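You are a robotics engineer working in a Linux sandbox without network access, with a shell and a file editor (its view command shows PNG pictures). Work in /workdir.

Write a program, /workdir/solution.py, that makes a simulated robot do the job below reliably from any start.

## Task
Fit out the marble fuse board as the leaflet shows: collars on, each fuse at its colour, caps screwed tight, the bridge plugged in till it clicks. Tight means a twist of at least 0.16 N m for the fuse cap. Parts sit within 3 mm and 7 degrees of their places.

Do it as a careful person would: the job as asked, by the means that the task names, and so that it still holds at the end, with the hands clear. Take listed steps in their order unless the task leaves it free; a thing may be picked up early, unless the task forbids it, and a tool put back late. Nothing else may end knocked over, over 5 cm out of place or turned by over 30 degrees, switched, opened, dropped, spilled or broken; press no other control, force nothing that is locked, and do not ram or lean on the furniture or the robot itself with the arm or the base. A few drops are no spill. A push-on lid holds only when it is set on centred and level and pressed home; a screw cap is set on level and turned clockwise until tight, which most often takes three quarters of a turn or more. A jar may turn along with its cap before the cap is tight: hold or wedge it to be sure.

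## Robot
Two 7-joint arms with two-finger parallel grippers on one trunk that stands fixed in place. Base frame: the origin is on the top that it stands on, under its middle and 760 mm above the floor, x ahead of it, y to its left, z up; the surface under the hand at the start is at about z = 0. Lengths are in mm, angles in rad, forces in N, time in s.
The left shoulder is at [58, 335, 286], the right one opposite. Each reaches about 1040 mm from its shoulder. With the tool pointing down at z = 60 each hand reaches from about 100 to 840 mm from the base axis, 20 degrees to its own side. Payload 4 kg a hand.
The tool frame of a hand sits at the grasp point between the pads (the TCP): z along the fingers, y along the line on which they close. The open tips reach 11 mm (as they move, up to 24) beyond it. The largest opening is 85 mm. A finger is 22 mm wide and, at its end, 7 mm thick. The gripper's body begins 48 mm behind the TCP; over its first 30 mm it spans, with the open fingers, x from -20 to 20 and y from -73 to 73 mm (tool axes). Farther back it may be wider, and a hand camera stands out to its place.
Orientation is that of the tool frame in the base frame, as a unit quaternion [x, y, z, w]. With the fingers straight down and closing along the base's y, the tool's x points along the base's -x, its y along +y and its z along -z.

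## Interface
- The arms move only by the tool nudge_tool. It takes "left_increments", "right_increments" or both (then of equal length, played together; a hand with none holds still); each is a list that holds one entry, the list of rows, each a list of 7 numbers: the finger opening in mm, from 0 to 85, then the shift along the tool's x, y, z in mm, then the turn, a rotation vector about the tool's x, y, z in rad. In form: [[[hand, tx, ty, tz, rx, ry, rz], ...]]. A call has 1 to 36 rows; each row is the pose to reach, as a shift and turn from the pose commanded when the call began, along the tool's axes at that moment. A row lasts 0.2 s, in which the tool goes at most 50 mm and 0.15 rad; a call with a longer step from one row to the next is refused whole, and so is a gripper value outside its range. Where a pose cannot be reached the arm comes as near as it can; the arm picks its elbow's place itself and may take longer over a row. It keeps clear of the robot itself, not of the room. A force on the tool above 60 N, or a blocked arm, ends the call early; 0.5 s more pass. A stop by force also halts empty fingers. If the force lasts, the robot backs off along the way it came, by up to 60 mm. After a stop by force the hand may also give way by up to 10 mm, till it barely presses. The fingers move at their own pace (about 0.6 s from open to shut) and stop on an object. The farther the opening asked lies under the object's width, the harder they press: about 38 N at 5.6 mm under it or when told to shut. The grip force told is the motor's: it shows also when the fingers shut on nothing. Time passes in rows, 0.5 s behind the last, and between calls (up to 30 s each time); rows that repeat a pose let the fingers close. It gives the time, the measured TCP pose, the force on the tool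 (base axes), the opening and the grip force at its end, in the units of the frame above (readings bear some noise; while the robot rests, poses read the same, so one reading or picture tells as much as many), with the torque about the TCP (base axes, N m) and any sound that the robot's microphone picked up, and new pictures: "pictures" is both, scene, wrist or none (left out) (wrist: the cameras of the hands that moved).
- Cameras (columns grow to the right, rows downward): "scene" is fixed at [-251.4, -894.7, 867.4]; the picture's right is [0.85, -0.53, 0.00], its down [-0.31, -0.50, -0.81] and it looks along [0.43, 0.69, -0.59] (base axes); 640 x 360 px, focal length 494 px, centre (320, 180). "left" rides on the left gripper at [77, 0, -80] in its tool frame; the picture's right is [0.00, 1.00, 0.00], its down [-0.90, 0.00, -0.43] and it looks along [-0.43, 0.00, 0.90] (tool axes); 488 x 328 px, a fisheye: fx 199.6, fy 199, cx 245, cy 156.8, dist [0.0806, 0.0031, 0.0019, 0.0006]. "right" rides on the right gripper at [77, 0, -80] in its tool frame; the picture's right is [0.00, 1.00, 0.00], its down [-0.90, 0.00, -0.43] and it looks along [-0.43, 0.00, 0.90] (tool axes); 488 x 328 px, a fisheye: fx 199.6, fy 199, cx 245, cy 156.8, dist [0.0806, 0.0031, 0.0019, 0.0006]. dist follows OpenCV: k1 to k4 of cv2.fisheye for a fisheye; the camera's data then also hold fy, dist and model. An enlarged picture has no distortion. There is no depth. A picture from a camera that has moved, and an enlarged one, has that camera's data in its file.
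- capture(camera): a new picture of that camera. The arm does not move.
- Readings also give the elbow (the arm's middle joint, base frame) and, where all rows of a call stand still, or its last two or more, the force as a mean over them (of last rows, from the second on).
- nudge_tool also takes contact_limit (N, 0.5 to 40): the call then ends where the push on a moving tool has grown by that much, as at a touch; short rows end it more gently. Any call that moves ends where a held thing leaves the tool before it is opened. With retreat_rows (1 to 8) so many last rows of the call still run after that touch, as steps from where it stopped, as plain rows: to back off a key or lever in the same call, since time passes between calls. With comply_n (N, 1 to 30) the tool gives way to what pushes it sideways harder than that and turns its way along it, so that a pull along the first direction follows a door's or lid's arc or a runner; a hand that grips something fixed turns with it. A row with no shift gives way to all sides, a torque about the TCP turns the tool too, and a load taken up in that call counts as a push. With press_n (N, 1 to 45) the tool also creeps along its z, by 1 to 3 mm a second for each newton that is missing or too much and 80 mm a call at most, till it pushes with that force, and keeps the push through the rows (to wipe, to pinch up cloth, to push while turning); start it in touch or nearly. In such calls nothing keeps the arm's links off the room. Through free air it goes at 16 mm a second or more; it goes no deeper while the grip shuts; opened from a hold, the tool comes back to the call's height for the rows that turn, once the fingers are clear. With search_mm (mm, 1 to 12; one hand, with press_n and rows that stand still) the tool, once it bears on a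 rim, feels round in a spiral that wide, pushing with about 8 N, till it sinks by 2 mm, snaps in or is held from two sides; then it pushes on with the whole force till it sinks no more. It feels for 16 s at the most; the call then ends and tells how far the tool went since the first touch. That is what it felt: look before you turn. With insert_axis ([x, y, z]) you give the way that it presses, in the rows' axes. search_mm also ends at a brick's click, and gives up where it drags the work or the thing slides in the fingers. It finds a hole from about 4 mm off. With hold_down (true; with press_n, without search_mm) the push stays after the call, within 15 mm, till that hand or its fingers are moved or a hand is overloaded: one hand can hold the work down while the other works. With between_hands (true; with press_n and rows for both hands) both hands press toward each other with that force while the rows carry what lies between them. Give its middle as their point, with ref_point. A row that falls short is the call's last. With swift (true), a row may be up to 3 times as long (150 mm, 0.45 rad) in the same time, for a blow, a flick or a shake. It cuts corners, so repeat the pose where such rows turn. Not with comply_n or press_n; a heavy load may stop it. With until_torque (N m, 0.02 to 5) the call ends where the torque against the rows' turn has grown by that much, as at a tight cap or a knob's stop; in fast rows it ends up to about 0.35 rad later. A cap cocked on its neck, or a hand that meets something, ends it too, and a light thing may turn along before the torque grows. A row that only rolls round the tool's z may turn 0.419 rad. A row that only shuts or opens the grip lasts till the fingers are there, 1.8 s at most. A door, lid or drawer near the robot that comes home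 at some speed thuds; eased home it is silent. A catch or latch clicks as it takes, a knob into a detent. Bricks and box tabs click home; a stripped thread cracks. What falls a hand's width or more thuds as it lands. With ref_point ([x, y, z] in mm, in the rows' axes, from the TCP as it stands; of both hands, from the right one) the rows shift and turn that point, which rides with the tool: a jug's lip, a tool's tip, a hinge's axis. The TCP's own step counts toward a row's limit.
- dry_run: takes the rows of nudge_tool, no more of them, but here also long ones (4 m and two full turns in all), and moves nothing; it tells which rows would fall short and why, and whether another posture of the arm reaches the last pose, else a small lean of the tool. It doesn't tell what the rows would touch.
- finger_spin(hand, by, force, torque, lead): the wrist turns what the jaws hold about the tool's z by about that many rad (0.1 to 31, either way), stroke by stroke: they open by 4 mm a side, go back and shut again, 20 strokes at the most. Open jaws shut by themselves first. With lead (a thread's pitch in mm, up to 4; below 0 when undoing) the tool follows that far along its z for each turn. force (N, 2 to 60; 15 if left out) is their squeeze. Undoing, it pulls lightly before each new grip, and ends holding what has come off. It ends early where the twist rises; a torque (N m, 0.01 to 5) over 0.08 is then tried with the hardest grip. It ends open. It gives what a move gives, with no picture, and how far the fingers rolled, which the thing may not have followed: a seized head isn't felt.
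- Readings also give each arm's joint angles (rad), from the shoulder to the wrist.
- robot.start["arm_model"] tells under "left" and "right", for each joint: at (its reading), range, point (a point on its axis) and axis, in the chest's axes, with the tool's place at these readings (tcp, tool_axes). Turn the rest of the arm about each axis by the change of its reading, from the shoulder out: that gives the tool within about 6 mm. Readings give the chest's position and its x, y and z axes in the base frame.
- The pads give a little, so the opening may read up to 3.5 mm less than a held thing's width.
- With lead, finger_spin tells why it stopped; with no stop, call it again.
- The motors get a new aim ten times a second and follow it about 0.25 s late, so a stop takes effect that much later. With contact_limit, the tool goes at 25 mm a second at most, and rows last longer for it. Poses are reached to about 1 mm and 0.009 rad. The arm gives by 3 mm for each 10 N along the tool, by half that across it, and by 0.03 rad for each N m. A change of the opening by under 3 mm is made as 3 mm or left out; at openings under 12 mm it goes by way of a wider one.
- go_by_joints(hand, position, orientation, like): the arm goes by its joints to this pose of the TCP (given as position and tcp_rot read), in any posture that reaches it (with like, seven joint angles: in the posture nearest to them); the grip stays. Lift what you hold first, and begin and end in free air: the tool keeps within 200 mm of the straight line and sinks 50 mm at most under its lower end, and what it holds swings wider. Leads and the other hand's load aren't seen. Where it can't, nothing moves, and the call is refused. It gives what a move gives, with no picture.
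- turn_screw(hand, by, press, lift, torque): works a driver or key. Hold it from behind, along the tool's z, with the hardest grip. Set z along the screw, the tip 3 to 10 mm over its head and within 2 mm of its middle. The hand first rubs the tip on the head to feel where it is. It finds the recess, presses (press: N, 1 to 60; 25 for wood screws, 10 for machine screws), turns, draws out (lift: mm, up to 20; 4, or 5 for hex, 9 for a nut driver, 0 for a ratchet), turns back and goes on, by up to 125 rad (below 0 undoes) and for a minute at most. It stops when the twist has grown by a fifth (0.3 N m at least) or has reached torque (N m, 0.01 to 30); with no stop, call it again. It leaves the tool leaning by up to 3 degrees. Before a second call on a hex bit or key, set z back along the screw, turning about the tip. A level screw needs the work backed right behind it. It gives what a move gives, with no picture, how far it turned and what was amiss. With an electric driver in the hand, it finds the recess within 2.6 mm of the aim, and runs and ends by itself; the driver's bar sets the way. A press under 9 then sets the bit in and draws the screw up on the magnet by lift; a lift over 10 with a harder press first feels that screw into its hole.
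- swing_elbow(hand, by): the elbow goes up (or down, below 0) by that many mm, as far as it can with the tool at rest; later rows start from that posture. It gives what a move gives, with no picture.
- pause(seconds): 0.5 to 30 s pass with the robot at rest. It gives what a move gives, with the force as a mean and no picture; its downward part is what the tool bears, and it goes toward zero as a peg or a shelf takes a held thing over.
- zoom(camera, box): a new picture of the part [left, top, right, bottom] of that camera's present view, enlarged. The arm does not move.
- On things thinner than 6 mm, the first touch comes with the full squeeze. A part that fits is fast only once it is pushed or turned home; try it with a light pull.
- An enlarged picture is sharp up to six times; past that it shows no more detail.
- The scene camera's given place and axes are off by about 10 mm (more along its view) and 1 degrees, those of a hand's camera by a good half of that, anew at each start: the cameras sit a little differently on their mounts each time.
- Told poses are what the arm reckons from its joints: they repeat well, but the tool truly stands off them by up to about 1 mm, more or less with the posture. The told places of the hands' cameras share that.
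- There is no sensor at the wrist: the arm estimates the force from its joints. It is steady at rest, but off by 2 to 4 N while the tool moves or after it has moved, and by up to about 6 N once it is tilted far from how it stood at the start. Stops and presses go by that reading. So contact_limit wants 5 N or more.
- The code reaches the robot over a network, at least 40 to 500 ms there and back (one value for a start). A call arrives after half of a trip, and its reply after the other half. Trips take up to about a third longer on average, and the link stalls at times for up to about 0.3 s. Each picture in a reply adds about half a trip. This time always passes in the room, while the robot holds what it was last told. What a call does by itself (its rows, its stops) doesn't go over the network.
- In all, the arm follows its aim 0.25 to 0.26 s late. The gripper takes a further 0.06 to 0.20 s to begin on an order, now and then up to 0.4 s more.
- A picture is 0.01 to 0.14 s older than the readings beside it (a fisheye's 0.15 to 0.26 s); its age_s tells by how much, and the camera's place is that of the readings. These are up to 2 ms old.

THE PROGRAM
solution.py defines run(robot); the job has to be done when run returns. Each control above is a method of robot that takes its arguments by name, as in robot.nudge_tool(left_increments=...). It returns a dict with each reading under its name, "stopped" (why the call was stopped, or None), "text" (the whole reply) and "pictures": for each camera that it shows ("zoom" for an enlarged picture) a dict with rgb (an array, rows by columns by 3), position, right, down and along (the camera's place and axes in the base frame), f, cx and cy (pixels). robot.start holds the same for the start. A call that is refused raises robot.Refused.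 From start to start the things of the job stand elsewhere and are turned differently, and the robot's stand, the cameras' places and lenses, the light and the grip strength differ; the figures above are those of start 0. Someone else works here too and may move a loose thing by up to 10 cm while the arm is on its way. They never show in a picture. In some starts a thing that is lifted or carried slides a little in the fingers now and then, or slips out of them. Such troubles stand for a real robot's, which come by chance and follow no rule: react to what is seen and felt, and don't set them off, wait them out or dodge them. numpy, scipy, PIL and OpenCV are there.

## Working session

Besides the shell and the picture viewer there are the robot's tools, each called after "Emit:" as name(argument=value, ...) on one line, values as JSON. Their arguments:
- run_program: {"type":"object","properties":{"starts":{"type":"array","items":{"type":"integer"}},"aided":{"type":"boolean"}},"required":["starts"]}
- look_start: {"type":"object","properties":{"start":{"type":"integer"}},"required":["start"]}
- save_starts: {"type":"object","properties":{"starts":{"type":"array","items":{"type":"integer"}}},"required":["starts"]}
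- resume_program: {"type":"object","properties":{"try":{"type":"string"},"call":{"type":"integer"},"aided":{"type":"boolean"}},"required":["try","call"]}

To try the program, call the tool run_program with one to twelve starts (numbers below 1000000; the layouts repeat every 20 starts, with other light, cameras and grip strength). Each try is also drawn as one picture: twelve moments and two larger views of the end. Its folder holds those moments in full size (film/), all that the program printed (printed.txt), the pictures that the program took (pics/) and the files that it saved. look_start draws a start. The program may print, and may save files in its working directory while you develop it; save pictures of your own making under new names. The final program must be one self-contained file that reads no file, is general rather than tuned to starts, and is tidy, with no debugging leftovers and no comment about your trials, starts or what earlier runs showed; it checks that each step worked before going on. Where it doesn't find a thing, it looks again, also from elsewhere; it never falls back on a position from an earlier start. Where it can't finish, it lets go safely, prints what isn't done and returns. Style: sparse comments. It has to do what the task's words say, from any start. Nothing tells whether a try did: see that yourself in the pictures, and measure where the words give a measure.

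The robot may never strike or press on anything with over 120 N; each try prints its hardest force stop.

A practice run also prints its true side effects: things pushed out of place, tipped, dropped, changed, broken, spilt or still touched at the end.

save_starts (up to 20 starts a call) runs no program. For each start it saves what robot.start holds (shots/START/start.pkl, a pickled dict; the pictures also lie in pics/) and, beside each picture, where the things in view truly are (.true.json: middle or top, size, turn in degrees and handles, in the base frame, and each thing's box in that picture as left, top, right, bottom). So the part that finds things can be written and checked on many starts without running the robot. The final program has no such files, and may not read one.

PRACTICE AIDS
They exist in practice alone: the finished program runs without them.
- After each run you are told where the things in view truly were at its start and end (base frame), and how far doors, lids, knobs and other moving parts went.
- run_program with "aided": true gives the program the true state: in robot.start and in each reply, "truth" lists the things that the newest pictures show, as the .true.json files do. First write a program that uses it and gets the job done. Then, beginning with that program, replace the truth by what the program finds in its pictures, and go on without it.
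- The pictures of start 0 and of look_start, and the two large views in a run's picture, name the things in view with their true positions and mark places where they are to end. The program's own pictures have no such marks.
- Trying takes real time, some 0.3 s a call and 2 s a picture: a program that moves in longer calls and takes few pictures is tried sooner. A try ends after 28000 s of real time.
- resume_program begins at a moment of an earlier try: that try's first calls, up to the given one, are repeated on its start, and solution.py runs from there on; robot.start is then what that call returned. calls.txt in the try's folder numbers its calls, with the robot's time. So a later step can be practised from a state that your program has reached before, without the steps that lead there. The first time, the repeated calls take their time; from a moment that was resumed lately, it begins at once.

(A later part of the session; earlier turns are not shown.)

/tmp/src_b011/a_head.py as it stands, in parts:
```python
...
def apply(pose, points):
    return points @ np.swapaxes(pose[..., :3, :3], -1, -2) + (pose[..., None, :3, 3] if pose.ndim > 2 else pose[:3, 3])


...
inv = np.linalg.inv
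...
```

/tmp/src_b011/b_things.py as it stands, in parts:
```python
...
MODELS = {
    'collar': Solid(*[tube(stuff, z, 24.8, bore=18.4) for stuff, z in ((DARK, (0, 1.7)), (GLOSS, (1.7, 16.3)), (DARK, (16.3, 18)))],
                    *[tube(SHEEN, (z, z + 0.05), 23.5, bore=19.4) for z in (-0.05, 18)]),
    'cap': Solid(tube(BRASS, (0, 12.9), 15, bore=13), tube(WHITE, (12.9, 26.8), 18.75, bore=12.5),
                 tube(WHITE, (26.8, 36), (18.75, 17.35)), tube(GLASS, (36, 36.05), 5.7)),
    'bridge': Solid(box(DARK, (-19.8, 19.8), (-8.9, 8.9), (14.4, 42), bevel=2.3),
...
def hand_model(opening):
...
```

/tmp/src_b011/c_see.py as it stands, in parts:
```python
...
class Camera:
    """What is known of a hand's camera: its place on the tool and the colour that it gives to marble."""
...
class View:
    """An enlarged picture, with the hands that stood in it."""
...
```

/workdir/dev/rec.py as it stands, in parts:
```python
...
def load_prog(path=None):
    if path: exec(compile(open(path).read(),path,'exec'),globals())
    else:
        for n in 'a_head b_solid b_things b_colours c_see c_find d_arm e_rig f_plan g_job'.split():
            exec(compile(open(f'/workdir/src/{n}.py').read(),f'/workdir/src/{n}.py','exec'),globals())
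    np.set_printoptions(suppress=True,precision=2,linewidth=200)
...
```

```bash
cd /workdir; cat dev/mock.py
```

```text
import sys,os,json,pickle,time,copy
os.environ['OMP_NUM_THREADS']=os.environ['OPENBLAS_NUM_THREADS']='1'
for n in 'a_head b_solid b_things b_colours c_see c_find d_arm e_rig f_plan g_job'.split():
    exec(compile(open(f'/workdir/src/{n}.py').read(),f'/workdir/src/{n}.py','exec'))
np.set_printoptions(suppress=True,precision=2,linewidth=170)
KIND={'socket collar':'collar','fuse cap':'cap','two pin bridge':'bridge','green fuse':'green fuse','red fuse':'red fuse','blue fuse':'blue fuse'}
def tone(l,r,b):
    g=l-(r+b)/3; return (np.exp(np.array([g+r,g,g+b])/100)-12)/200*np.array([185.,172,158])
RGB=np.array([tone(400,10,-10),tone(536,0,0),tone(480,24,-95),tone(365,12,-18),tone(484,-58,-47),tone(492,80,-21),tone(502,-42,46),tone(513,21,-36),tone(486,-24,-8),tone(470,0,0),tone(375,35,-70),tone(440,16,-14)])
def dense(solid):
    pts=[solid.edges[:,:3]]
    for x,y,z0,z1,r0,r1,_,_ in solid.tubes:
        for s in np.linspace(0,1,int((z1-z0)/3)+2):
            a=np.arange(36)*np.pi/18; r=r0+s*(r1-r0); pts.append(np.c_[x+r*np.cos(a),y+r*np.sin(a),0*a+z0+s*(z1-z0)])
    for b in solid.boxes:
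        g=np.stack(np.meshgrid(*[np.linspace(b[k],b[k+3],7) for k in range(3)]),-1).reshape(-1,3); pts.append(g)
    return np.concatenate(pts)
DENSE={k:dense(s) for k,s in MODELS.items()}
_r=[unit(np.array(v,float)) for v in {p for b in((1,0,0),(1,1,0),(1,.41,0),(1,1,1)) for p in itertools.permutations(b)}]
SHOWN={MODELS['bridge']:Solid(*[box(DARK,(-17.5-2.3*a,17.5+2.3*a),(-6.6-2.3*b,6.6+2.3*b),(16.7-2.3*c,39.7+2.3*c)) for a,b,c in _r],*[tube(BRASS,(0.3,14.4),2.2,at=(x,0)) for x in(-9.5,9.5)],pitch=9)}
class Thing:
    def __init__(s,kind,pose): s.kind,s.pose,s.solid,s.by,s.slot,s.turned=kind,pose,MODELS[kind],{},None,0.
class Mock:
    class Refused(Exception): pass
    def __init__(s,layout,seed=0,slip=0.,mover=0.,shuffle=False,log=False,skip=0,stop=10):
        s.rng=np.random.default_rng(seed*20+layout); s.slip,s.mover,s.log=slip,mover,log
        s.start=pickle.load(open(f'/workdir/shots/{layout}/start.pkl','rb')); th={}
        for c in ['scene','right','left']:
            for t in json.load(open(f'/workdir/shots/{layout}/pics/000_{c}.true.json'))['things']: th[t['name'],tuple(t['centre'])]=t
        by={k[0]:t for k,t in th.items()}; flat=lambda t,d=0:shift(*t['centre'][:2])@turn(Z*np.radians(t['yaw']+d))
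        x0,y0=np.array(by['coffee mill crank']['centre'][:2])-(340,-254) if 'coffee mill crank' in by else by['fuse rack']['centre'][:2]
        s.board=flat(by['marble fuse board'])
        caps=np.mean([t['centre'] for k,t in th.items() if k[0]=='fuse cap'],0)
        s.plates=[(PLATES[0],flat(by['fuse rack'],90) if 'fuse rack' in by else shift(x0,y0)),(PLATES[1],flat(by['cap board'],90) if 'cap board' in by else shift(x0,y0-520))]
        L=flat(by['fuse board leaflet'],90) if 'fuse board leaflet' in by else shift(x0+320,-300)
        s.obst={'leaflet':(Solid(*[box(OTHER_STUFF,(-97+k*14,97),(-210,210),(k*33,k*33+34)) for k in range(8)],pitch=30),L),
            'mill':(Solid(box(OTHER_STUFF,(-70,70),(-40,100),(0,180)),box(OTHER_STUFF,(-25,25),(-40,40),(180,280)),pitch=30),shift(x0+340,y0-254)),
            'nut':(Solid(box(OTHER_STUFF,(30,375),(-45,45),(0,25)),box(OTHER_STUFF,(230,375),(-45,45),(0,59)),box(OTHER_STUFF,(305,375),(-15,15),(0,305)),pitch=30),shift(x0,y0+158)),
            'crisper':(Solid(box(OTHER_STUFF,(-35,365),(216,416),(0,173)),pitch=30),shift(x0,y0))}
        s.parts=[]
        for k,t in th.items():
            if k[0] not in KIND: continue
            kind=KIND[k[0]]; so=MODELS[kind]; tilt=np.radians(t['tilt'])
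            if kind!='collar' and 1<tilt<2: tilt=np.pi/2
            if kind=='collar': tilt=0
            p=Thing(kind,shift(*t['centre'])@turn(Z*np.radians(t['yaw']))@turn(X*tilt)@shift(0,0,-(so.high[2])/2)); s.parts.append(p)
            if kind=='collar' or tilt>.1: s.rest(p)
        assert len(s.parts)==10,len(s.parts)
        s.arms={h:Arm(s.start,h) for h in HANDS}; s.q={h:s.arms[h].at.copy() for h in HANDS}; s.w=dict.fromkeys(HANDS,85.); s.cmd={h:s.fk(h) for h in HANDS}
        s.mount={}
        for h in HANDS:
            T=shift(*s.start[h+'_position']); T[:3,:3]=Rotation.from_quat(s.start[h+'_tcp_rot']).as_matrix()
            s.mount[h]=inv(T)@camera_pose(s.start['pictures'][h])@nudged(np.eye(4),s.rng.normal(size=6)*[3.5,3.5,6,.006,.006,.003])
        s.need=s.rng.uniform(20,44); s.t=0; s.calls=0; s.gaps={}; s.notes=[]; s.cpu=0; s.mark=time.process_time(); s.pics=0; s.moved=False
        s.skip,s.stop=skip,stop
        if shuffle:
            for p in s.parts:
                if p.slot is None and s.rng.random()<shuffle: s.toss(p,p.pose[:3,3],70)
    def note(s,*a):
        s.notes.append(' '.join(map(str,a))); print('   [mock %.0f]'%s.t,*a)
    def fk(s,h): return s.arms[h].forward(s.q[h][None])[2][0]
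    def solids(s,but=()): return [(BOARD,s.board),*s.plates,*[(p.solid,p.pose) for p in s.parts if p not in but]]
    def rest(s,p):
        others=[(BOARD,s.board),*s.plates]; pts=apply(p.pose,DENSE[p.kind]); z=-pts[:,2].min()
        while clearance((pts+Z*(z+.3))[None],others)[0]<0.2: z+=1
        p.pose=shift(z=z)@p.pose
    def toss(s,p,at,far,keep=False):
        p.by={}; p.slot=None
        for k in range(400):
            xy=at[:2]+s.rng.normal(size=2)*(far*.5+k*.3); st=stances(p.kind); w=np.array([1/np.sum(np.abs(st[:,2,:3]-a[2,:3]).max(1)<.1) for a in st])
            if p.kind=='bridge': w*=np.where(np.abs(st[:,2,1])>.9,8,np.where(st[:,2,2]>.9,0,1))
            if 'fuse' in p.kind: w*=np.where(st[:,2,2]>.9,0,1)
            pose=shift(*xy)@turn(Z*s.rng.uniform(0,7))@st[s.rng.choice(len(st),p=w/w.sum())] if not keep else shift(*(xy-p.pose[:2,3]))@p.pose
            pts=apply(pose,DENSE[p.kind]); sc=Scene([]); sc.board=s.board; sc.plates=s.plates; g=sc.ground(pts)
            if np.ptp(g) or g[0]>15 or not 150<xy[0]<440: continue
            z=g[0]-pts[:,2].min()
            if clearance((pts+Z*(z+5))[None],s.solids([p])+list(s.obst.values()))[0]>4.5: p.pose=shift(z=z)@pose; return
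        raise RuntimeError('toss')
    def ik(s,h,T,q):
        a=s.arms[h]; q=q.copy()
        for _ in range(14):
            P,A,tool=a.forward(q[None]); e=np.r_[(T[:3,3]-tool[0,:3,3])/300,rotvec(T@inv(tool[0]))]
            if norm(e)<2e-4: return q,True
            J=np.c_[np.cross(A[0],tool[0,:3,3]-P[0])/300,A[0]].T; W=np.ones(7)
            for _ in range(2):
                d=W*(J.T@np.linalg.solve(J*W@J.T+1e-5*np.eye(6),e)); room=np.where(d>0,a.range[:,1]-q,q-a.range[:,0]); W=np.clip(room/.25,1e-4,1)**2
            q=np.clip(q+d/max(1,np.abs(d).max()/.2),*a.range.T)
        return q,norm(e)<.006
    def held(s,h): return [p for p in s.parts if h in p.by and p.slot is None]
    def floor(s,p):
        loc=inv(s.board)@p.pose
        if loc[2,2]<.98: return None
        for slot in SLOTS:
            off=norm(loc[:2,3]-slot.place)
            if slot.kind.split()[-1]==p.kind.split()[-1] and off<8 and not any(o.slot is slot for o in s.parts):
                if 'fuse' in p.kind and slot.kind!=p.kind: continue
                good=off<{'collar':2,'cap':2,'bridge':-1}.get(p.kind,3.5)
                return slot,(slot.rest if good or loc[2,3]<{'collar':57,'cap':72,'bridge':37}.get(p.kind,34) else {'collar':58.3,'cap':73,'bridge':38}.get(p.kind,36)),off
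    def touching(s,h):
        T=s.fk(h); pts=apply(T,hand_model(round(s.w[h])).edges[:,:3]); own=[p for p in s.parts if h in p.by]; o=OTHER[h]
        things=s.solids(own); hit=None
        if pts[:,2].min()<0: hit='table'
        for so,po in things:
            if norm(apply(po,so.middle)-T[:3,3])<so.radius+190 and pts[:,2].min()<apply(po,so.middle)[2]+min(so.radius,60):
                if so.distance(apply(inv(po),pts[(pts[:,2]<330)&(norm(pts-apply(po,so.middle),axis=1)<so.radius+2)])).min(initial=9)<-.2: hit='hand on %s'%([k for k,m in MODELS.items() if m is so] or ('board' if so is BOARD else 'plate')); L=apply(inv(po),pts); k=so.distance(L).argmin(); s.where=(L[k].round(),apply(inv(T),pts[k]).round(),T[2,:3].round(2))
        bones=s.arms[h].bones(s.q[h][None])[0]
        for name,(so,po) in s.obst.items():
            g=min(so.distance(apply(inv(po),pts[::3])).min(),so.distance(apply(inv(po),bones[:16])).min()-45); s.gaps[name]=min(s.gaps.get(name,999),g)
            if g<0: hit=name
        To=s.fk(o); ob=s.arms[o].bones(s.q[o][None])[0]
        s.gaps['arms']=min(s.gaps.get('arms',999),least_gap(bones[None,:15],ob)[0]-90,least_gap(ob[None,:15],bones)[0]-90)
        s.gaps['post']=min(s.gaps.get('post',999),least_gap(pts[None],np.array([(x,y,z) for x,y in((60,330),(60,-330),(0,0)) for z in range(0,330,20)],float))[0]-48)
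        if norm(To[:3,3]-T[:3,3])<330:
            g=hand_model(round(s.w[o])).distance(apply(inv(To),pts)).min(); s.gaps['hands']=min(s.gaps.get('hands',999),g)
            if g<0: hit='other hand'
        s.gaps['-swivel']=min(s.gaps.get('-swivel',0),-100*abs(s.arms[h].swivel(s.q[h])[0]))
        for p in s.held(h):
            f=s.floor(p); pp=apply(p.pose,DENSE[p.kind])
            if f:
                if p.pose[2,3]<f[1]-.1: hit='seat'
            elif clearance(pp[None],s.solids([p]))[0]<-.3 and p.pose[2,3]<=getattr(p,'lastz',-999)+1e-3 and not (getattr(p,'z0',None) is not None and norm(p.pose[:2,3]-p.z0[:2])<2.5 and p.pose[2,3]>p.z0[2]-.6): hit='load'
            p.lastz=p.pose[2,3]
        return hit
    def carry(s,h):
        for p in s.held(h):
            if len(p.by)==1: p.pose=s.fk(h)@p.by[h]
    def jaws(s,h,want):
        T=s.fk(h); own=[p for p in s.parts if h in p.by]
        if own and want<=s.w[h]+.5: return
        for p in own:
            del p.by[h]
            if not p.by and p.slot is None:
                f=s.floor(p)
                if f and f[1]==f[0].rest and (p.kind!='bridge' or p.pose[2,3]<27):
                    p.slot=f[0]; p.pose=s.board@f[0].seat(f[1])
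                    if s.log: s.note('seated',f[0].name,'off %.1f'%f[2])
                else:
                    low=clearance(apply(p.pose,DENSE[p.kind])[None],s.solids([p]))[0]; s.note('let go of',p.kind,'gap %.0f'%low,p.pose[:3,3].round())
                    if low>3 or abs(p.pose[2,:3]).max()<.97 or p.kind=='bridge' and p.pose[2,2]>.9 and p.pose[2,3]<11: s.toss(p,p.pose[:3,3],30)
            for o in p.by: p.by[o]=inv(s.fk(o))@p.pose
        if want<s.w[h]:
            for p in sorted(s.parts,key=lambda p:p.kind!='cap'):
                if norm(p.pose[:3,3]-T[:3,3])>110: continue
                loc=apply(inv(T)@p.pose,DENSE[p.kind]); tip=tip_reach(min(s.w[h],GRIPS[p.kind.split()[-1]][0][-1]))
                loc=loc[(np.abs(loc[:,0])<11)&(loc[:,2]<tip)&(loc[:,2]>tip-37)&(np.abs(loc[:,1])<s.w[h]/2+1)]
                if len(loc)>3 and np.ptp(loc[:,1])>want:
                    hold=inv(T)@p.pose
                    if p.slot is None and not p.by:
                        c=shift(*apply(hold,p.solid.middle)); ax=hold[:3,np.abs(hold[1,:3]).argmax()] if p.kind=='bridge' else np.cross(np.cross(hold[:3,2],Y),hold[:3,2])
                        hold=shift(y=-c[1,3])@nudged(c,np.r_[0,0,0,np.cross(unit(ax)*np.sign(ax[1]),Y)])@hold; p.pose=T@hold
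                    elif p.slot is not None and s.log: s.note('regrip off',apply(hold,p.solid.middle)[:2].round(1))
                    p.z0=p.pose[:3,3].copy(); p.lastz=-999; p.by[h]=hold; s.w[h]=float(np.ptp(loc[:,1])); return
        s.w[h]=want
    def reply(s,stopped=None,text=''):
        r={'stopped':stopped,'text':text,'t':s.t,'pictures':{}}
        for h in HANDS:
            T=s.fk(h); r.update({h+'_position':T[:3,3].round(1).tolist(),h+'_tcp_rot':Rotation.from_matrix(T[:3,:3]).as_quat().round(3).tolist(),h+'_joint angles':s.q[h].round(3).tolist(),h+'_width':s.w[h],h+'_force':[0,0,0],h+'_torque':[0,0,0]})
        s.mark=time.process_time(); return r
    def enter(s,name,dt):
        c=time.process_time()-s.mark; s.cpu+=c; s.t+=c+dt; s.calls+=1
        if s.log and name!='zoom': print('      %.1f'%s.t,name,'cpu %.1f'%c)
    def nudge_tool(s,left_increments=None,right_increments=None,contact_limit=None,press_n=None,search_mm=None,insert_axis=None,until_torque=None):
        R={h:np.array(r[0]) for h,r in zip(HANDS,(left_increments,right_increments)) if r}; n=len(next(iter(R.values())))
        s.enter('nudge %s %d %s'%(list(R),n,contact_limit or press_n or ''),.7)
        paths={}
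        for h,r in R.items():
            assert len(r)==n and 1<=n<=36 and r[:,0].min()>=0 and r[:,0].max()<=85
            P=np.array([np.eye(4)]+[shift(*x[1:4])@turn(x[4:]) for x in r]); far,ang=apart(P[:-1],P[1:]); d=np.diff(np.r_[np.zeros((1,6)),r[:,1:]],axis=0)
            if far.max()>50 or np.any(ang>np.where(np.abs(d[:,:5]).max(1)<1e-6,.419,.15)): raise s.Refused('step too long')
            paths[h]=s.cmd[h]@P
        if press_n:
            h=next(iter(R)); s.t+=4
            for p in s.held(h):
                f=s.floor(p)
                if f and search_mm and f[2]<search_mm+1:
                    goal=s.board@f[0].seat(f[0].rest); s.note('search',p.kind,'off %.1f'%f[2]); s.cmd[h]=shift(*(goal-p.pose)[:3,3])@s.fk(h); s.q[h]=s.ik(h,s.cmd[h],s.q[h])[0]; s.carry(h)
                    return s.reply('it sank and bears again')
            br=[p for p in s.parts if p.kind=='bridge'][0]
            if (inv(s.board)@br.pose)[2,3]<27 and norm((inv(s.board)@br.pose)[:2,3]-PLUG)<3 and norm((s.fk(h)-br.pose)[:2,3])<25 and press_n>s.need and not getattr(br,'tight',0):
                br.tight=True; return s.reply(None,'heard: snap')
            return s.reply()
        text=''
        for k in range(n):
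            for h in R:
                w0=s.w[h]; s.jaws(h,R[h][k,0]); a,b=paths[h][k],paths[h][k+1]; far,ang=apart(a,b)
                s.t+=(max(.2,far/25 if contact_limit else 0)+.4*(abs(w0-s.w[h])>2 and far<.01))/len(R)
                if far<1e-6 and ang<1e-6: continue
                m=int(np.ceil(max(far/(1. if contact_limit else 12),ang/.14)+1e-6)); d=inv(a)@b
                for j in range(1,m+1):
                    T=a@shift(*d[:3,3]*j/m)@turn(rotvec(d)*j/m); q0=s.q[h]; s.q[h],ok=s.ik(h,T,q0); s.carry(h); s.cmd[h]=T if ok else s.fk(h)
                    if not ok and not text: text='out of reach'; s.note('short',h,T[:3,3].round(),s.q[h])
                    for p in s.parts:
                        if h in p.by and p.slot is not None and p.kind=='cap':
                            p.turned=min(18.85,p.turned+rotvec(d)[2]/m); p.pose=s.board@p.slot.seat(59-11*p.turned/18.85)
                            if d[2,3]<-3: s.note('PULLS CAP')
                    hit=s.touching(h)
                    if hit:
                        s.q[h]=q0; s.carry(h); s.cmd[h]=s.fk(h)
                        if contact_limit:
                            if hit!='seat': s.note('touch',hit,getattr(s,'where',''))
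                            return s.reply('in row: the force on the tool changed by as much as was asked')
                        s.note('CRASH',h,hit,T[:3,3].round()); return s.reply('the force on the tool passed its limit')
                for p in s.held(h):
                    if len(p.by)==1 and far>15 and s.rng.random()<s.slip:
                        if s.rng.random()<.5:
                            s.note('slips out',p.kind); s.toss(p,p.pose[:3,3],60); s.w[h]=0.; s.cmd[h]=s.fk(h); return s.reply('the held thing left the tool')
                        p.by[h]=inv(s.fk(h))@shift(z=-s.rng.uniform(1,4))@s.fk(h)@nudged(shift(z=15),np.r_[0,0,0,0,s.rng.normal()*.1,0])@p.by[h]; s.note('slides',p.kind)
                if s.mover and not s.moved and not s.held(h) and far>15:
                    near=[p for p in s.parts if p.slot is None and not p.by and norm(p.pose[:3,3]-s.fk(h)[:3,3])<130]
                    if near and s.rng.random()<s.mover: s.moved=True; p=min(near,key=lambda p:norm(p.pose[:3,3]-s.fk(h)[:3,3])); s.toss(p,p.pose[:3,3],100,True); s.note('moved',p.kind,p.pose[:3,3].round())
        return s.reply(None,text)
    def dry_run(s,left_increments=None,right_increments=None):
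        s.enter('dry',.2); h='left' if left_increments else 'right'; q=s.q[h]; ok=True
        for x in np.array((left_increments or right_increments)[0]):
            q,o=s.ik(h,s.cmd[h]@shift(*x[1:4])@turn(x[4:]),q); ok&=o
        s.mark=time.process_time(); return {'text':'every row is in reach' if ok else 'hand would fall short'}
    def go_by_joints(s,hand,position,orientation,like):
        T=shift(*position); T[:3,:3]=Rotation.from_quat(orientation).as_matrix(); q,ok=s.ik(hand,T,np.array(like)); q0=s.q[hand]
        s.enter('joints',np.abs(q-q0).max()/.33+.7); s.jt=getattr(s,'jt',0)+np.abs(q-q0).max()/.33+.7; s.swings=getattr(s,'swings',0)+1
        if s.log: s.note('go_by_joints',hand,'%.2f'%np.abs(q-q0).max())
        u=np.linspace(0,1,12)[:,None]; P=s.arms[hand].forward(q0+u*(q-q0))[2][:,:3,3]
        if not ok or norm(P-P[0]-u*(P[-1]-P[0]),axis=1).max()>200 or P[:,2].min()<min(P[0,2],P[-1,2])-50: s.note('refused joints',ok); s.mark=time.process_time(); raise s.Refused('no way')
        for u in np.linspace(0,1,int(np.abs(q-q0).max()/.05)+2):
            q1=s.q[hand]; s.q[hand]=q0+u*(q-q0); s.carry(hand); hit=s.touching(hand)
            if hit: s.note('CRASH joints',hit); s.q[hand]=q1; s.carry(hand); s.cmd[hand]=s.fk(hand); return s.reply('the arm was blocked')
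        s.cmd[hand]=s.fk(hand); return s.reply()
    def finger_spin(s,hand,by,force,torque,lead):
        s.enter('spin',min(by,19)*5); s.jaws(hand,0); stop=None; q0=s.q[hand]; T=s.fk(hand); assert type(by) is float
        for a in np.linspace(-1.4,1.4,8):
            s.q[hand]=q0.copy(); s.q[hand][6]+=a+(-np.sign(q0[6])*1.4 if abs(q0[6])>1.5 else 0); hit=s.touching(hand)
            if hit and 'cap' not in hit: s.note('CRASH spin',hit)
        s.q[hand]=s.ik(hand,T@shift(z=min(by,19)*.58),q0)[0]; s.cmd[hand]=s.fk(hand)
        for p in s.parts:
            if hand in p.by and p.slot is not None:
                if p.turned+by>=18.85: stop='the twist at the wrist rose to the torque asked for'; p.tight=True
                p.turned=min(18.85,p.turned+by); p.pose=s.board@p.slot.seat(59-11*p.turned/18.85)
        s.jaws(hand,56); return s.reply(stop)
    def zoom(s,camera,box):
        s.enter('zoom',.3); s.pics+=1; L=s.start['pictures'][camera]; b=np.array(box,float); assert b.min()>=0 and b[2]<=488 and b[3]<=328
        c=np.array([[b[0],(b[1]+b[3])/2],[b[2],(b[1]+b[3])/2],[(b[0]+b[2])/2,b[1]],[(b[0]+b[2])/2,b[3]]])-(L['cx'],L['cy']); r=norm(c,axis=1)/L['f']; t=r/(1+.08*r*r); u=unit(c)*np.tan(t)[:,None]
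        lo,hi=u.min(0),u.max(0); f=488/(hi-lo).max(); cx,cy=244-(lo+hi)/2*f; N=330
        g=(np.stack(np.meshgrid(np.arange(N),np.arange(N)),-1).reshape(-1,2)+.5)*488/N; C=s.fk(camera)@s.mount[camera]
        rays=unit(np.c_[(g-(cx,cy))/f,np.ones(len(g))])@C[:3,:3].T
        things=[(SHOWN.get(a,a),b) for a,b in s.solids()]+[(hand_model(round(s.w[h])),s.fk(h)) for h in HANDS]+list(s.obst.values())
        far,stuff,which=cast_all(things,C[:3,3],rays); stuff[which<0]=TABLE; far=np.where(which<0,-C[2,3]/np.minimum(rays[:,2],-1e-3),far)
        P=(C[:3,3]+far[:,None]*rays).reshape(N,N,3); nz=np.abs(unit(np.cross(np.gradient(P,axis=0),np.gradient(P,axis=1)))[...,2])
        im=RGB[stuff].reshape(N,N,3)*(.72+.28*cv2.medianBlur(nz.astype(np.float32),3))[...,None]
        blk=((stuff==WOOD).reshape(N,N)&(P[...,2]>10.5)); im[blk]*=(1,.88,.8)
        im=cv2.GaussianBlur(cv2.resize(im.astype(np.float32),(488,488)),(0,0),.7)+s.rng.normal(size=(488,488,3))*2
        im=np.clip(im,0,255).astype(np.uint8); s.mark=time.process_time()
        if s.log: cv2.imwrite('/workdir/pics/mock%03d.png'%s.pics,im[...,::-1])
        return {'pictures':{'zoom':dict(rgb=im,f=f,cx=cx,cy=cy)}}
    def report(s):
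        ok=all(p.slot is not None and (p.kind not in('cap','bridge') or getattr(p,'tight',0)) for p in s.parts)
        print('RESULT',ok,'t %.0f cpu %.0f calls %d pics %d byjoints %d %.0fs'%(s.t,s.cpu,s.calls,s.pics,getattr(s,'swings',0),getattr(s,'jt',0)),{k:round(float(v)) for k,v in s.gaps.items()},flush=True)
def mockrun(m):
    global JOB
    JOB=j=Job(m); fill=j.fill
    def filled(slot):
        if m.skip<=SLOTS.index(slot)<m.stop: return fill(slot)
        j.done.append(slot)
        if SLOTS.index(slot)<m.skip:
            p=[p for p in m.parts if p.kind==slot.kind and p.slot is None][0]
            j.scene.loose=[l for l in j.scene.loose if norm(l.middle-apply(p.pose,p.solid.middle))>20]
            p.slot=slot; p.pose=m.board@slot.seat(slot.home); p.tight=True; j.scene.fitted[slot]=slot.kind,slot.seat(slot.home)
    j.fill=filled
    j.run()
if __name__=='__main__':
    import faulthandler,signal; faulthandler.register(signal.SIGUSR1)
    opts=eval('dict(%s)'%(sys.argv[2] if len(sys.argv)>2 else ''))
    for layout in eval(sys.argv[1]):
        print('=== layout',layout,flush=True); m=Mock(layout,**opts)
        try: mockrun(m)
        except Exception:
            import traceback; traceback.print_exc(file=sys.stdout)
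        m.report()
```

```bash
cd /workdir; cat > /tmp/ld.py <<'E'
exec(open('/workdir/dev/rec.py').read().split("if __name__")[0])
load_prog()
L=[]
for n in (202,204,205,206,208,209,210,211,213,214,216,217): L+=pickle.load(open('/tmp/loads_%d.pkl'%n,'rb'))
def views_of(e):
    out=[]
    for d in e['views']:
        v=View.__new__(View); v.rgb=d['rgb'].astype(np.float32); v.f=d['f']; v.centre=d['centre']; v.size=np.array(v.rgb.shape[1::-1]); v.tool=d['tool']
        v.camera=Camera(d['mount']); v.camera.white=d['white']; v.hands=[(hand_model(w),p) for w,p in d['hands']]; out.append(v)
    return out
def err(e,hold):
    t=e['truth']; so=MODELS[e['kind']]
    mid=apply(hold,so.middle); return mid-apply(inv(e['tool']),np.array(t['centre']))
E
cat > /tmp/a.py <<'E'
exec(open('/tmp/ld.py').read())
print(len(L)); print(L[0]['truth'])
for e in L:
    if e['truth'] is None: continue
    T=e['tool']
    tb=np.degrees(np.arccos(np.clip((T@e['before'])[2,2],-1,1))); ta=np.degrees(np.arccos(np.clip((T@e['after'])[2,2],-1,1)))
    print(e['n'],'%3d'%e['k'],'%-10s'%e['kind'],len(e['views']),'w%.0f'%e['width'],'z%.0f'%T[2,3],'lean%.2f'%np.arccos(-T[2,2]),err(e,e['before']).round(1),err(e,e['after']).round(1),'tilt %.0f %.0f true %.0f'%(tb,ta,e['truth']['tilt']),'' if e['ok'] else 'FAIL')
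E
python3 /tmp/a.py > /tmp/a.txt; head -2 /tmp/a.txt; grep collar /tmp/a.txt
```

```text
284
{'name': 'socket collar', 'centre': [280.0, -44.0, 120.0], 'size': [50.0, 50.0, 18.0], 'yaw': -40.0, 'tilt': 1, 'foot_top_z': [110.0, 130.0]}
{'name': 'socket collar', 'centre': [280.0, -44.0, 120.0], 'size': [50.0, 50.0, 18.0], 'yaw': -40.0, 'tilt': 1, 'foot_top_z': [110.0, 130.0]}
202  77 collar     1 w50 z139 lean0.45 [ 0.3 -0.4 -0.5] [-1.6 -0.1  1.8] tilt 0 1 true 1 
202  80 collar     1 w50 z96 lean0.46 [-1.8  0.1  2.8] [-1.8  0.   2.8] tilt 0 0 true 2 
202  93 collar     1 w50 z139 lean0.45 [ 0.5  0.8 -0.2] [-1.   0.1  1.9] tilt 0 1 true 1 
202  96 collar     1 w50 z95 lean0.47 [-1.4 -0.1  2.1] [-1.5 -0.1  2.3] tilt 0 0 true 2 
202 109 collar     1 w50 z139 lean0.31 [-0.3 -0.6 -0.3] [-2.  -1.   2.2] tilt 0 3 true 1 
202 112 collar     1 w50 z97 lean0.36 [-1.   0.   2.4] [-1.1 -0.   2.5] tilt 0 1 true 3 
204  63 collar     1 w50 z114 lean0.45 [ 0.1 -0.4  0.2] [-1.1  0.3  1.5] tilt 0 2 true 0 
204  66 collar     1 w50 z96 lean0.48 [-2.  -0.2  1.6] [-2.  -0.2  1.7] tilt 0 0 true 1 
204  84 collar     1 w50 z114 lean0.58 [ 0.4 -0.5 -0.6] [-0.3  0.3  0.7] tilt 0 1 true 0 
204  87 collar     1 w50 z95 lean0.59 [-0.5 -0.5  1.5] [-0.5 -0.5  1.5] tilt 0 1 true 1 
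204 100 collar     1 w50 z115 lean0.45 [-0.1 -0.3 -0.8] [-1.  -0.1  0.8] tilt 0 1 true 0 
204 103 collar     1 w50 z95 lean0.47 [-1.4  0.1  1.5] [-1.5  0.1  1.6] tilt 0 1 true 1 
205  59 collar     1 w49 z113 lean0.20 [ 1.1 -0.4 -0.6] [-1.2 -0.   2.4] tilt 0 3 true 0 
205  62 collar     1 w49 z96 lean0.15 [-1.3 -0.9  3.4] [-1.7 -0.9  3.9] tilt 0 0 true 3 
205  75 collar     1 w50 z113 lean0.20 [ 2.3 -0.2 -1.1] [-0.  -0.1  0.6] tilt 0 3 true 0 
205  78 collar     1 w50 z94 lean0.24 [-0.4 -0.4  1.2] [-0.3 -0.4  2.1] tilt 0 4 true 3 
205  80 collar     1 w50 z94 lean0.32 [-0.6 -0.7  1.9] [-0.6 -0.7  1.9] tilt 0 1 true 7 
205  93 collar     1 w50 z113 lean0.20 [-0.2 -0.   0.7] [-2.8 -0.2  4.8] tilt 0 3 true 0 
205  96 collar     1 w50 z97 lean0.14 [-3.  -0.4  4. ] [-4.1 -0.4  5.4] tilt 0 1 true 3 
205 199 collar     1 w49 z112 lean0.00 [-0.1 -0.   0.5] [-1.8 -0.1  3. ] tilt 0 5 true 1 
205 202 collar     1 w49 z93 lean0.08 [-2.8  0.1  3.8] [-3.4  0.4  4.6] tilt 0 2 true 3 
206  57 collar     1 w49 z114 lean0.20 [-2.  -0.3  7.4] [-4.1  0.6  4.6] tilt 0 2 true 0 
206  60 collar     1 w49 z89 lean0.15 [-3.7  0.7  4. ] [-4.1  0.6  4.4] tilt 0 0 true 3 
206  75 collar     1 w50 z113 lean0.20 [-0.3  0.1 -0. ] [-2.6  0.   1.9] tilt 0 3 true 0 
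206  78 collar     1 w50 z95 lean0.15 [-1.3 -0.   2. ] [-0.8 -0.   1. ] tilt 0 1 true 3 
206  91 collar     1 w50 z113 lean0.20 [0.7 0.9 0.4] [-1.9  1.2  3. ] tilt 0 3 true 0 
206  94 collar     1 w50 z95 lean0.15 [-1.7 -0.   2.9] [-2.4 -0.2  3.4] tilt 0 1 true 3 
208  61 collar     1 w50 z114 lean0.38 [ 1.3  0.8 -1. ] [-2.3  0.2  3. ] tilt 0 1 true 1 
208  64 collar     1 w50 z96 lean0.36 [-2.4  0.7  3.9] [-3.1  0.5  4.8] tilt 0 0 true 1 
208 101 collar     1 w50 z114 lean0.32 [ 0.5 -0.7 -0.2] [-1.1  0.6  2. ] tilt 0 2 true 0 
208 104 collar     1 w50 z95 lean0.36 [-0.7  0.5  2.5] [-0.6  0.5  2.6] tilt 0 1 true 3 
208 117 collar     1 w50 z114 lean0.57 [ 1.7 -0.4  0.6] [ 0.3 -0.   1.4] tilt 0 1 true 0 
208 120 collar     1 w50 z95 lean0.59 [-0.3  0.2  1.1] [-0.4  0.2  1.1] tilt 0 1 true 1 
209  61 collar     1 w50 z112 lean0.38 [-0.2  0.9  0.6] [-4.1  1.   4. ] tilt 0 0 true 1 
209  64 collar     1 w50 z96 lean0.38 [-3.7  0.7  4.2] [-4.1  0.6  4.5] tilt 0 0 true 1 
209  69 collar     1 w50 z116 lean0.38 [-3.7  0.8  4.2] [-2.8  0.7  2.8] tilt 0 17 true 14 
209  71 collar     1 w50 z116 lean0.08 [-3.1  1.2  4. ] [-2.1  1.4  2.2] tilt 0 0 true 3 
209  74 collar     1 w50 z96 lean0.07 [-2.   0.7  2. ] [-2.6  0.6  2.7] tilt 0 0 true 4 
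209  87 collar     1 w49 z112 lean0.20 [ 0.6  0.1 -0.7] [-2.4  0.3  2.5] tilt 0 3 true 0 
209  90 collar     1 w49 z96 lean0.14 [-1.9 -0.   3. ] [-2.2 -0.1  3.6] tilt 0 1 true 3 
209 110 collar     1 w50 z114 lean0.57 [-0.2  0.1 -0.5] [-1.6  0.1  1. ] tilt 0 2 true 1 
209 113 collar     1 w50 z95 lean0.60 [-1.7  0.2  0.6] [-1.8  0.2  0.6] tilt 0 0 true 1 
210  54 collar     1 w50 z113 lean0.20 [ 1.2  1.1 -0. ] [-1.2  0.4  4.2] tilt 0 2 true 1 
210  57 collar     1 w50 z97 lean0.16 [-1.6 -0.4  3.4] [-2.7 -0.2  5. ] tilt 0 1 true 2 
210 119 collar     1 w49 z111 lean0.00 [ 0.3 -0.5  0.5] [-0.9 -0.8  3.1] tilt 0 3 true 1 
210 122 collar     1 w49 z93 lean0.06 [-1.4  0.1  3.7] [-1.9 -0.1  4.5] tilt 0 1 true 4 
210 136 collar     1 w50 z115 lean0.37 [-0.  -0.   0.4] [-1.  -0.   4.2] tilt 0 3 true 2 
210 139 collar     1 w50 z97 lean0.32 [-1.1  0.1  4.1] [-1.3  0.3  4.4] tilt 0 1 true 5 
210 153 collar     1 w49 z111 lean0.00 [ 0.5  0.1 -0.1] [-0.4 -0.4  1.5] tilt 0 3 true 1 
210 156 collar     1 w49 z91 lean0.04 [-0.7 -0.9  1.8] [-8.5 -1.3 17.1] tilt 0 12 true 3 
210 158 collar     1 w49 z109 lean0.26 [-7.9 -0.9 16.9] [-5.4 -2.1 15. ] tilt 0 4 true 16 
210 160 collar     1 w49 z106 lean0.33 [-5.7 -2.4 15.2] [-5.5 -2.6 15.2] tilt 0 1 true 20 
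211  49 collar     1 w49 z111 lean0.20 [ 1.6 -0.   0.6] [-1.5 -0.6  4.6] tilt 0 3 true 1 
211  52 collar     1 w49 z98 lean0.15 [-2.1 -0.1  4.6] [-3.  -0.2  5.9] tilt 0 1 true 3 
211  66 collar     1 w50 z113 lean0.18 [1.  0.9 1.3] [-1.   0.8  4. ] tilt 0 2 true 1 
211  69 collar     1 w50 z96 lean0.22 [-0.8  0.   2.8] [-1.  -0.   3.1] tilt 0 1 true 3 
211  83 collar     1 w50 z112 lean0.18 [ 1.   0.9 -0.7] [-1.1  0.3  2. ] tilt 0 3 true 1 
211  86 collar     1 w50 z95 lean0.23 [-0.6  0.6  2.8] [-0.8  0.6  2.9] tilt 0 1 true 3 
213  65 collar     1 w49 z113 lean0.38 [ 2.1  0.1 -0.4] [-0.9 -0.2  4.3] tilt 0 2 true 0 
213  68 collar     1 w49 z97 lean0.34 [-1.3 -0.6  3.8] [-1.8 -0.4  4.3] tilt 0 1 true 2 
213  82 collar     1 w50 z114 lean0.32 [ 0.  -0.6  0.4] [-0.8 -1.3  2.9] tilt 0 3 true 1 
213  85 collar     1 w50 z95 lean0.37 [-0.7 -1.3  2.5] [-1.1 -1.3  3. ] tilt 0 0 true 4 
213 118 collar     1 w50 z115 lean0.44 [ 1.2 -0.2 -0.3] [-0.4 -0.1  1.9] tilt 0 1 true 1 
213 121 collar     1 w50 z96 lean0.47 [0.8 0.3 1.8] [0.6 0.4 1.9] tilt 0 0 true 2 
214  62 collar     1 w50 z113 lean0.37 [0.  0.4 0.1] [-2.2  0.2  2.9] tilt 0 2 true 1 
214  65 collar     1 w50 z96 lean0.35 [-2.5  0.2  2.1] [-3.9 -0.2  3.8] tilt 0 1 true 1 
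214  79 collar     1 w49 z113 lean0.19 [-0.2 -0.4  0.5] [-1.7  0.1  1.9] tilt 0 3 true 0 
214  82 collar     1 w49 z94 lean0.15 [-2.1  0.5  1.4] [-10.9  -0.   16.5] tilt 0 8 true 3 
214  84 collar     1 w49 z110 lean0.01 [-10.2  -0.8  17.3] [-10.3  -0.8  17.4] tilt 0 0 true 11 
214 102 collar     1 w50 z113 lean0.58 [-0.3  0.5  0.6] [-1.4  0.4  1.7] tilt 0 1 true 1 
214 105 collar     1 w50 z95 lean0.59 [-0.6  0.4  2.4] [-0.6  0.4  2.5] tilt 0 1 true 1 
216  67 collar     1 w49 z114 lean0.38 [ 0.9  0.7 -0.6] [-3.1  0.8  3.4] tilt 0 1 true 0 
216  70 collar     1 w49 z95 lean0.37 [-3.   1.5  4.3] [-3.2  1.   4.5] tilt 0 1 true 1 
216  85 collar     1 w50 z114 lean0.38 [-0.2  0.7 -0.1] [-2.8  0.6  3. ] tilt 0 0 true 0 
216  88 collar     1 w50 z95 lean0.37 [-2.4  0.7  2.7] [-3.2  0.5  3.6] tilt 0 1 true 0 
216 103 collar     1 w50 z115 lean0.38 [1.6 0.6 0.1] [-1.6 -0.1  3.5] tilt 0 0 true 0 
216 106 collar     1 w50 z95 lean0.38 [-2.7  0.1  3.7] [-4.  -0.6  5.8] tilt 0 2 true 0 
216 111 collar     1 w50 z116 lean0.40 [-3.1 -0.7  5.9] [0.4 0.4 1.2] tilt 0 5 true 18 
216 114 collar     1 w50 z95 lean0.31 [-0.1  0.3  0.7] [-0.2  0.3  0.6] tilt 0 3 true 13 
216 116 collar     1 w50 z94 lean0.25 [0.4 0.5 1.3] [-0.5  0.5  2.6] tilt 0 2 true 10 
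216 118 collar     1 w50 z96 lean0.21 [-0.6  1.2  1.8] [-0.5  1.2  1.5] tilt 0 1 true 7 
217  72 collar     1 w50 z116 lean0.59 [0.5 0.3 1. ] [0.  0.1 1.8] tilt 0 1 true 0 
217  75 collar     1 w50 z95 lean0.60 [0.3 0.7 0.9] [0.3 0.8 0.9] tilt 0 0 true 1 
217  90 collar     1 w50 z112 lean0.18 [0.5 0.2 2.5] [-0.4  0.6  3. ] tilt 0 2 true 2 
217  93 collar     1 w50 z93 lean0.22 [-0.9  1.1  1.8] [-1.1  1.1  1.9] tilt 0 1 true 4 
217 106 collar     1 w50 z113 lean0.32 [ 0.4 -1.1 -0.2] [-0.7 -0.2  2. ] tilt 0 3 true 1 
217 109 collar     1 w50 z95 lean0.37 [-1.   0.8  2.1] [-1.2  0.8  2.2] tilt 0 1 true 3 
```

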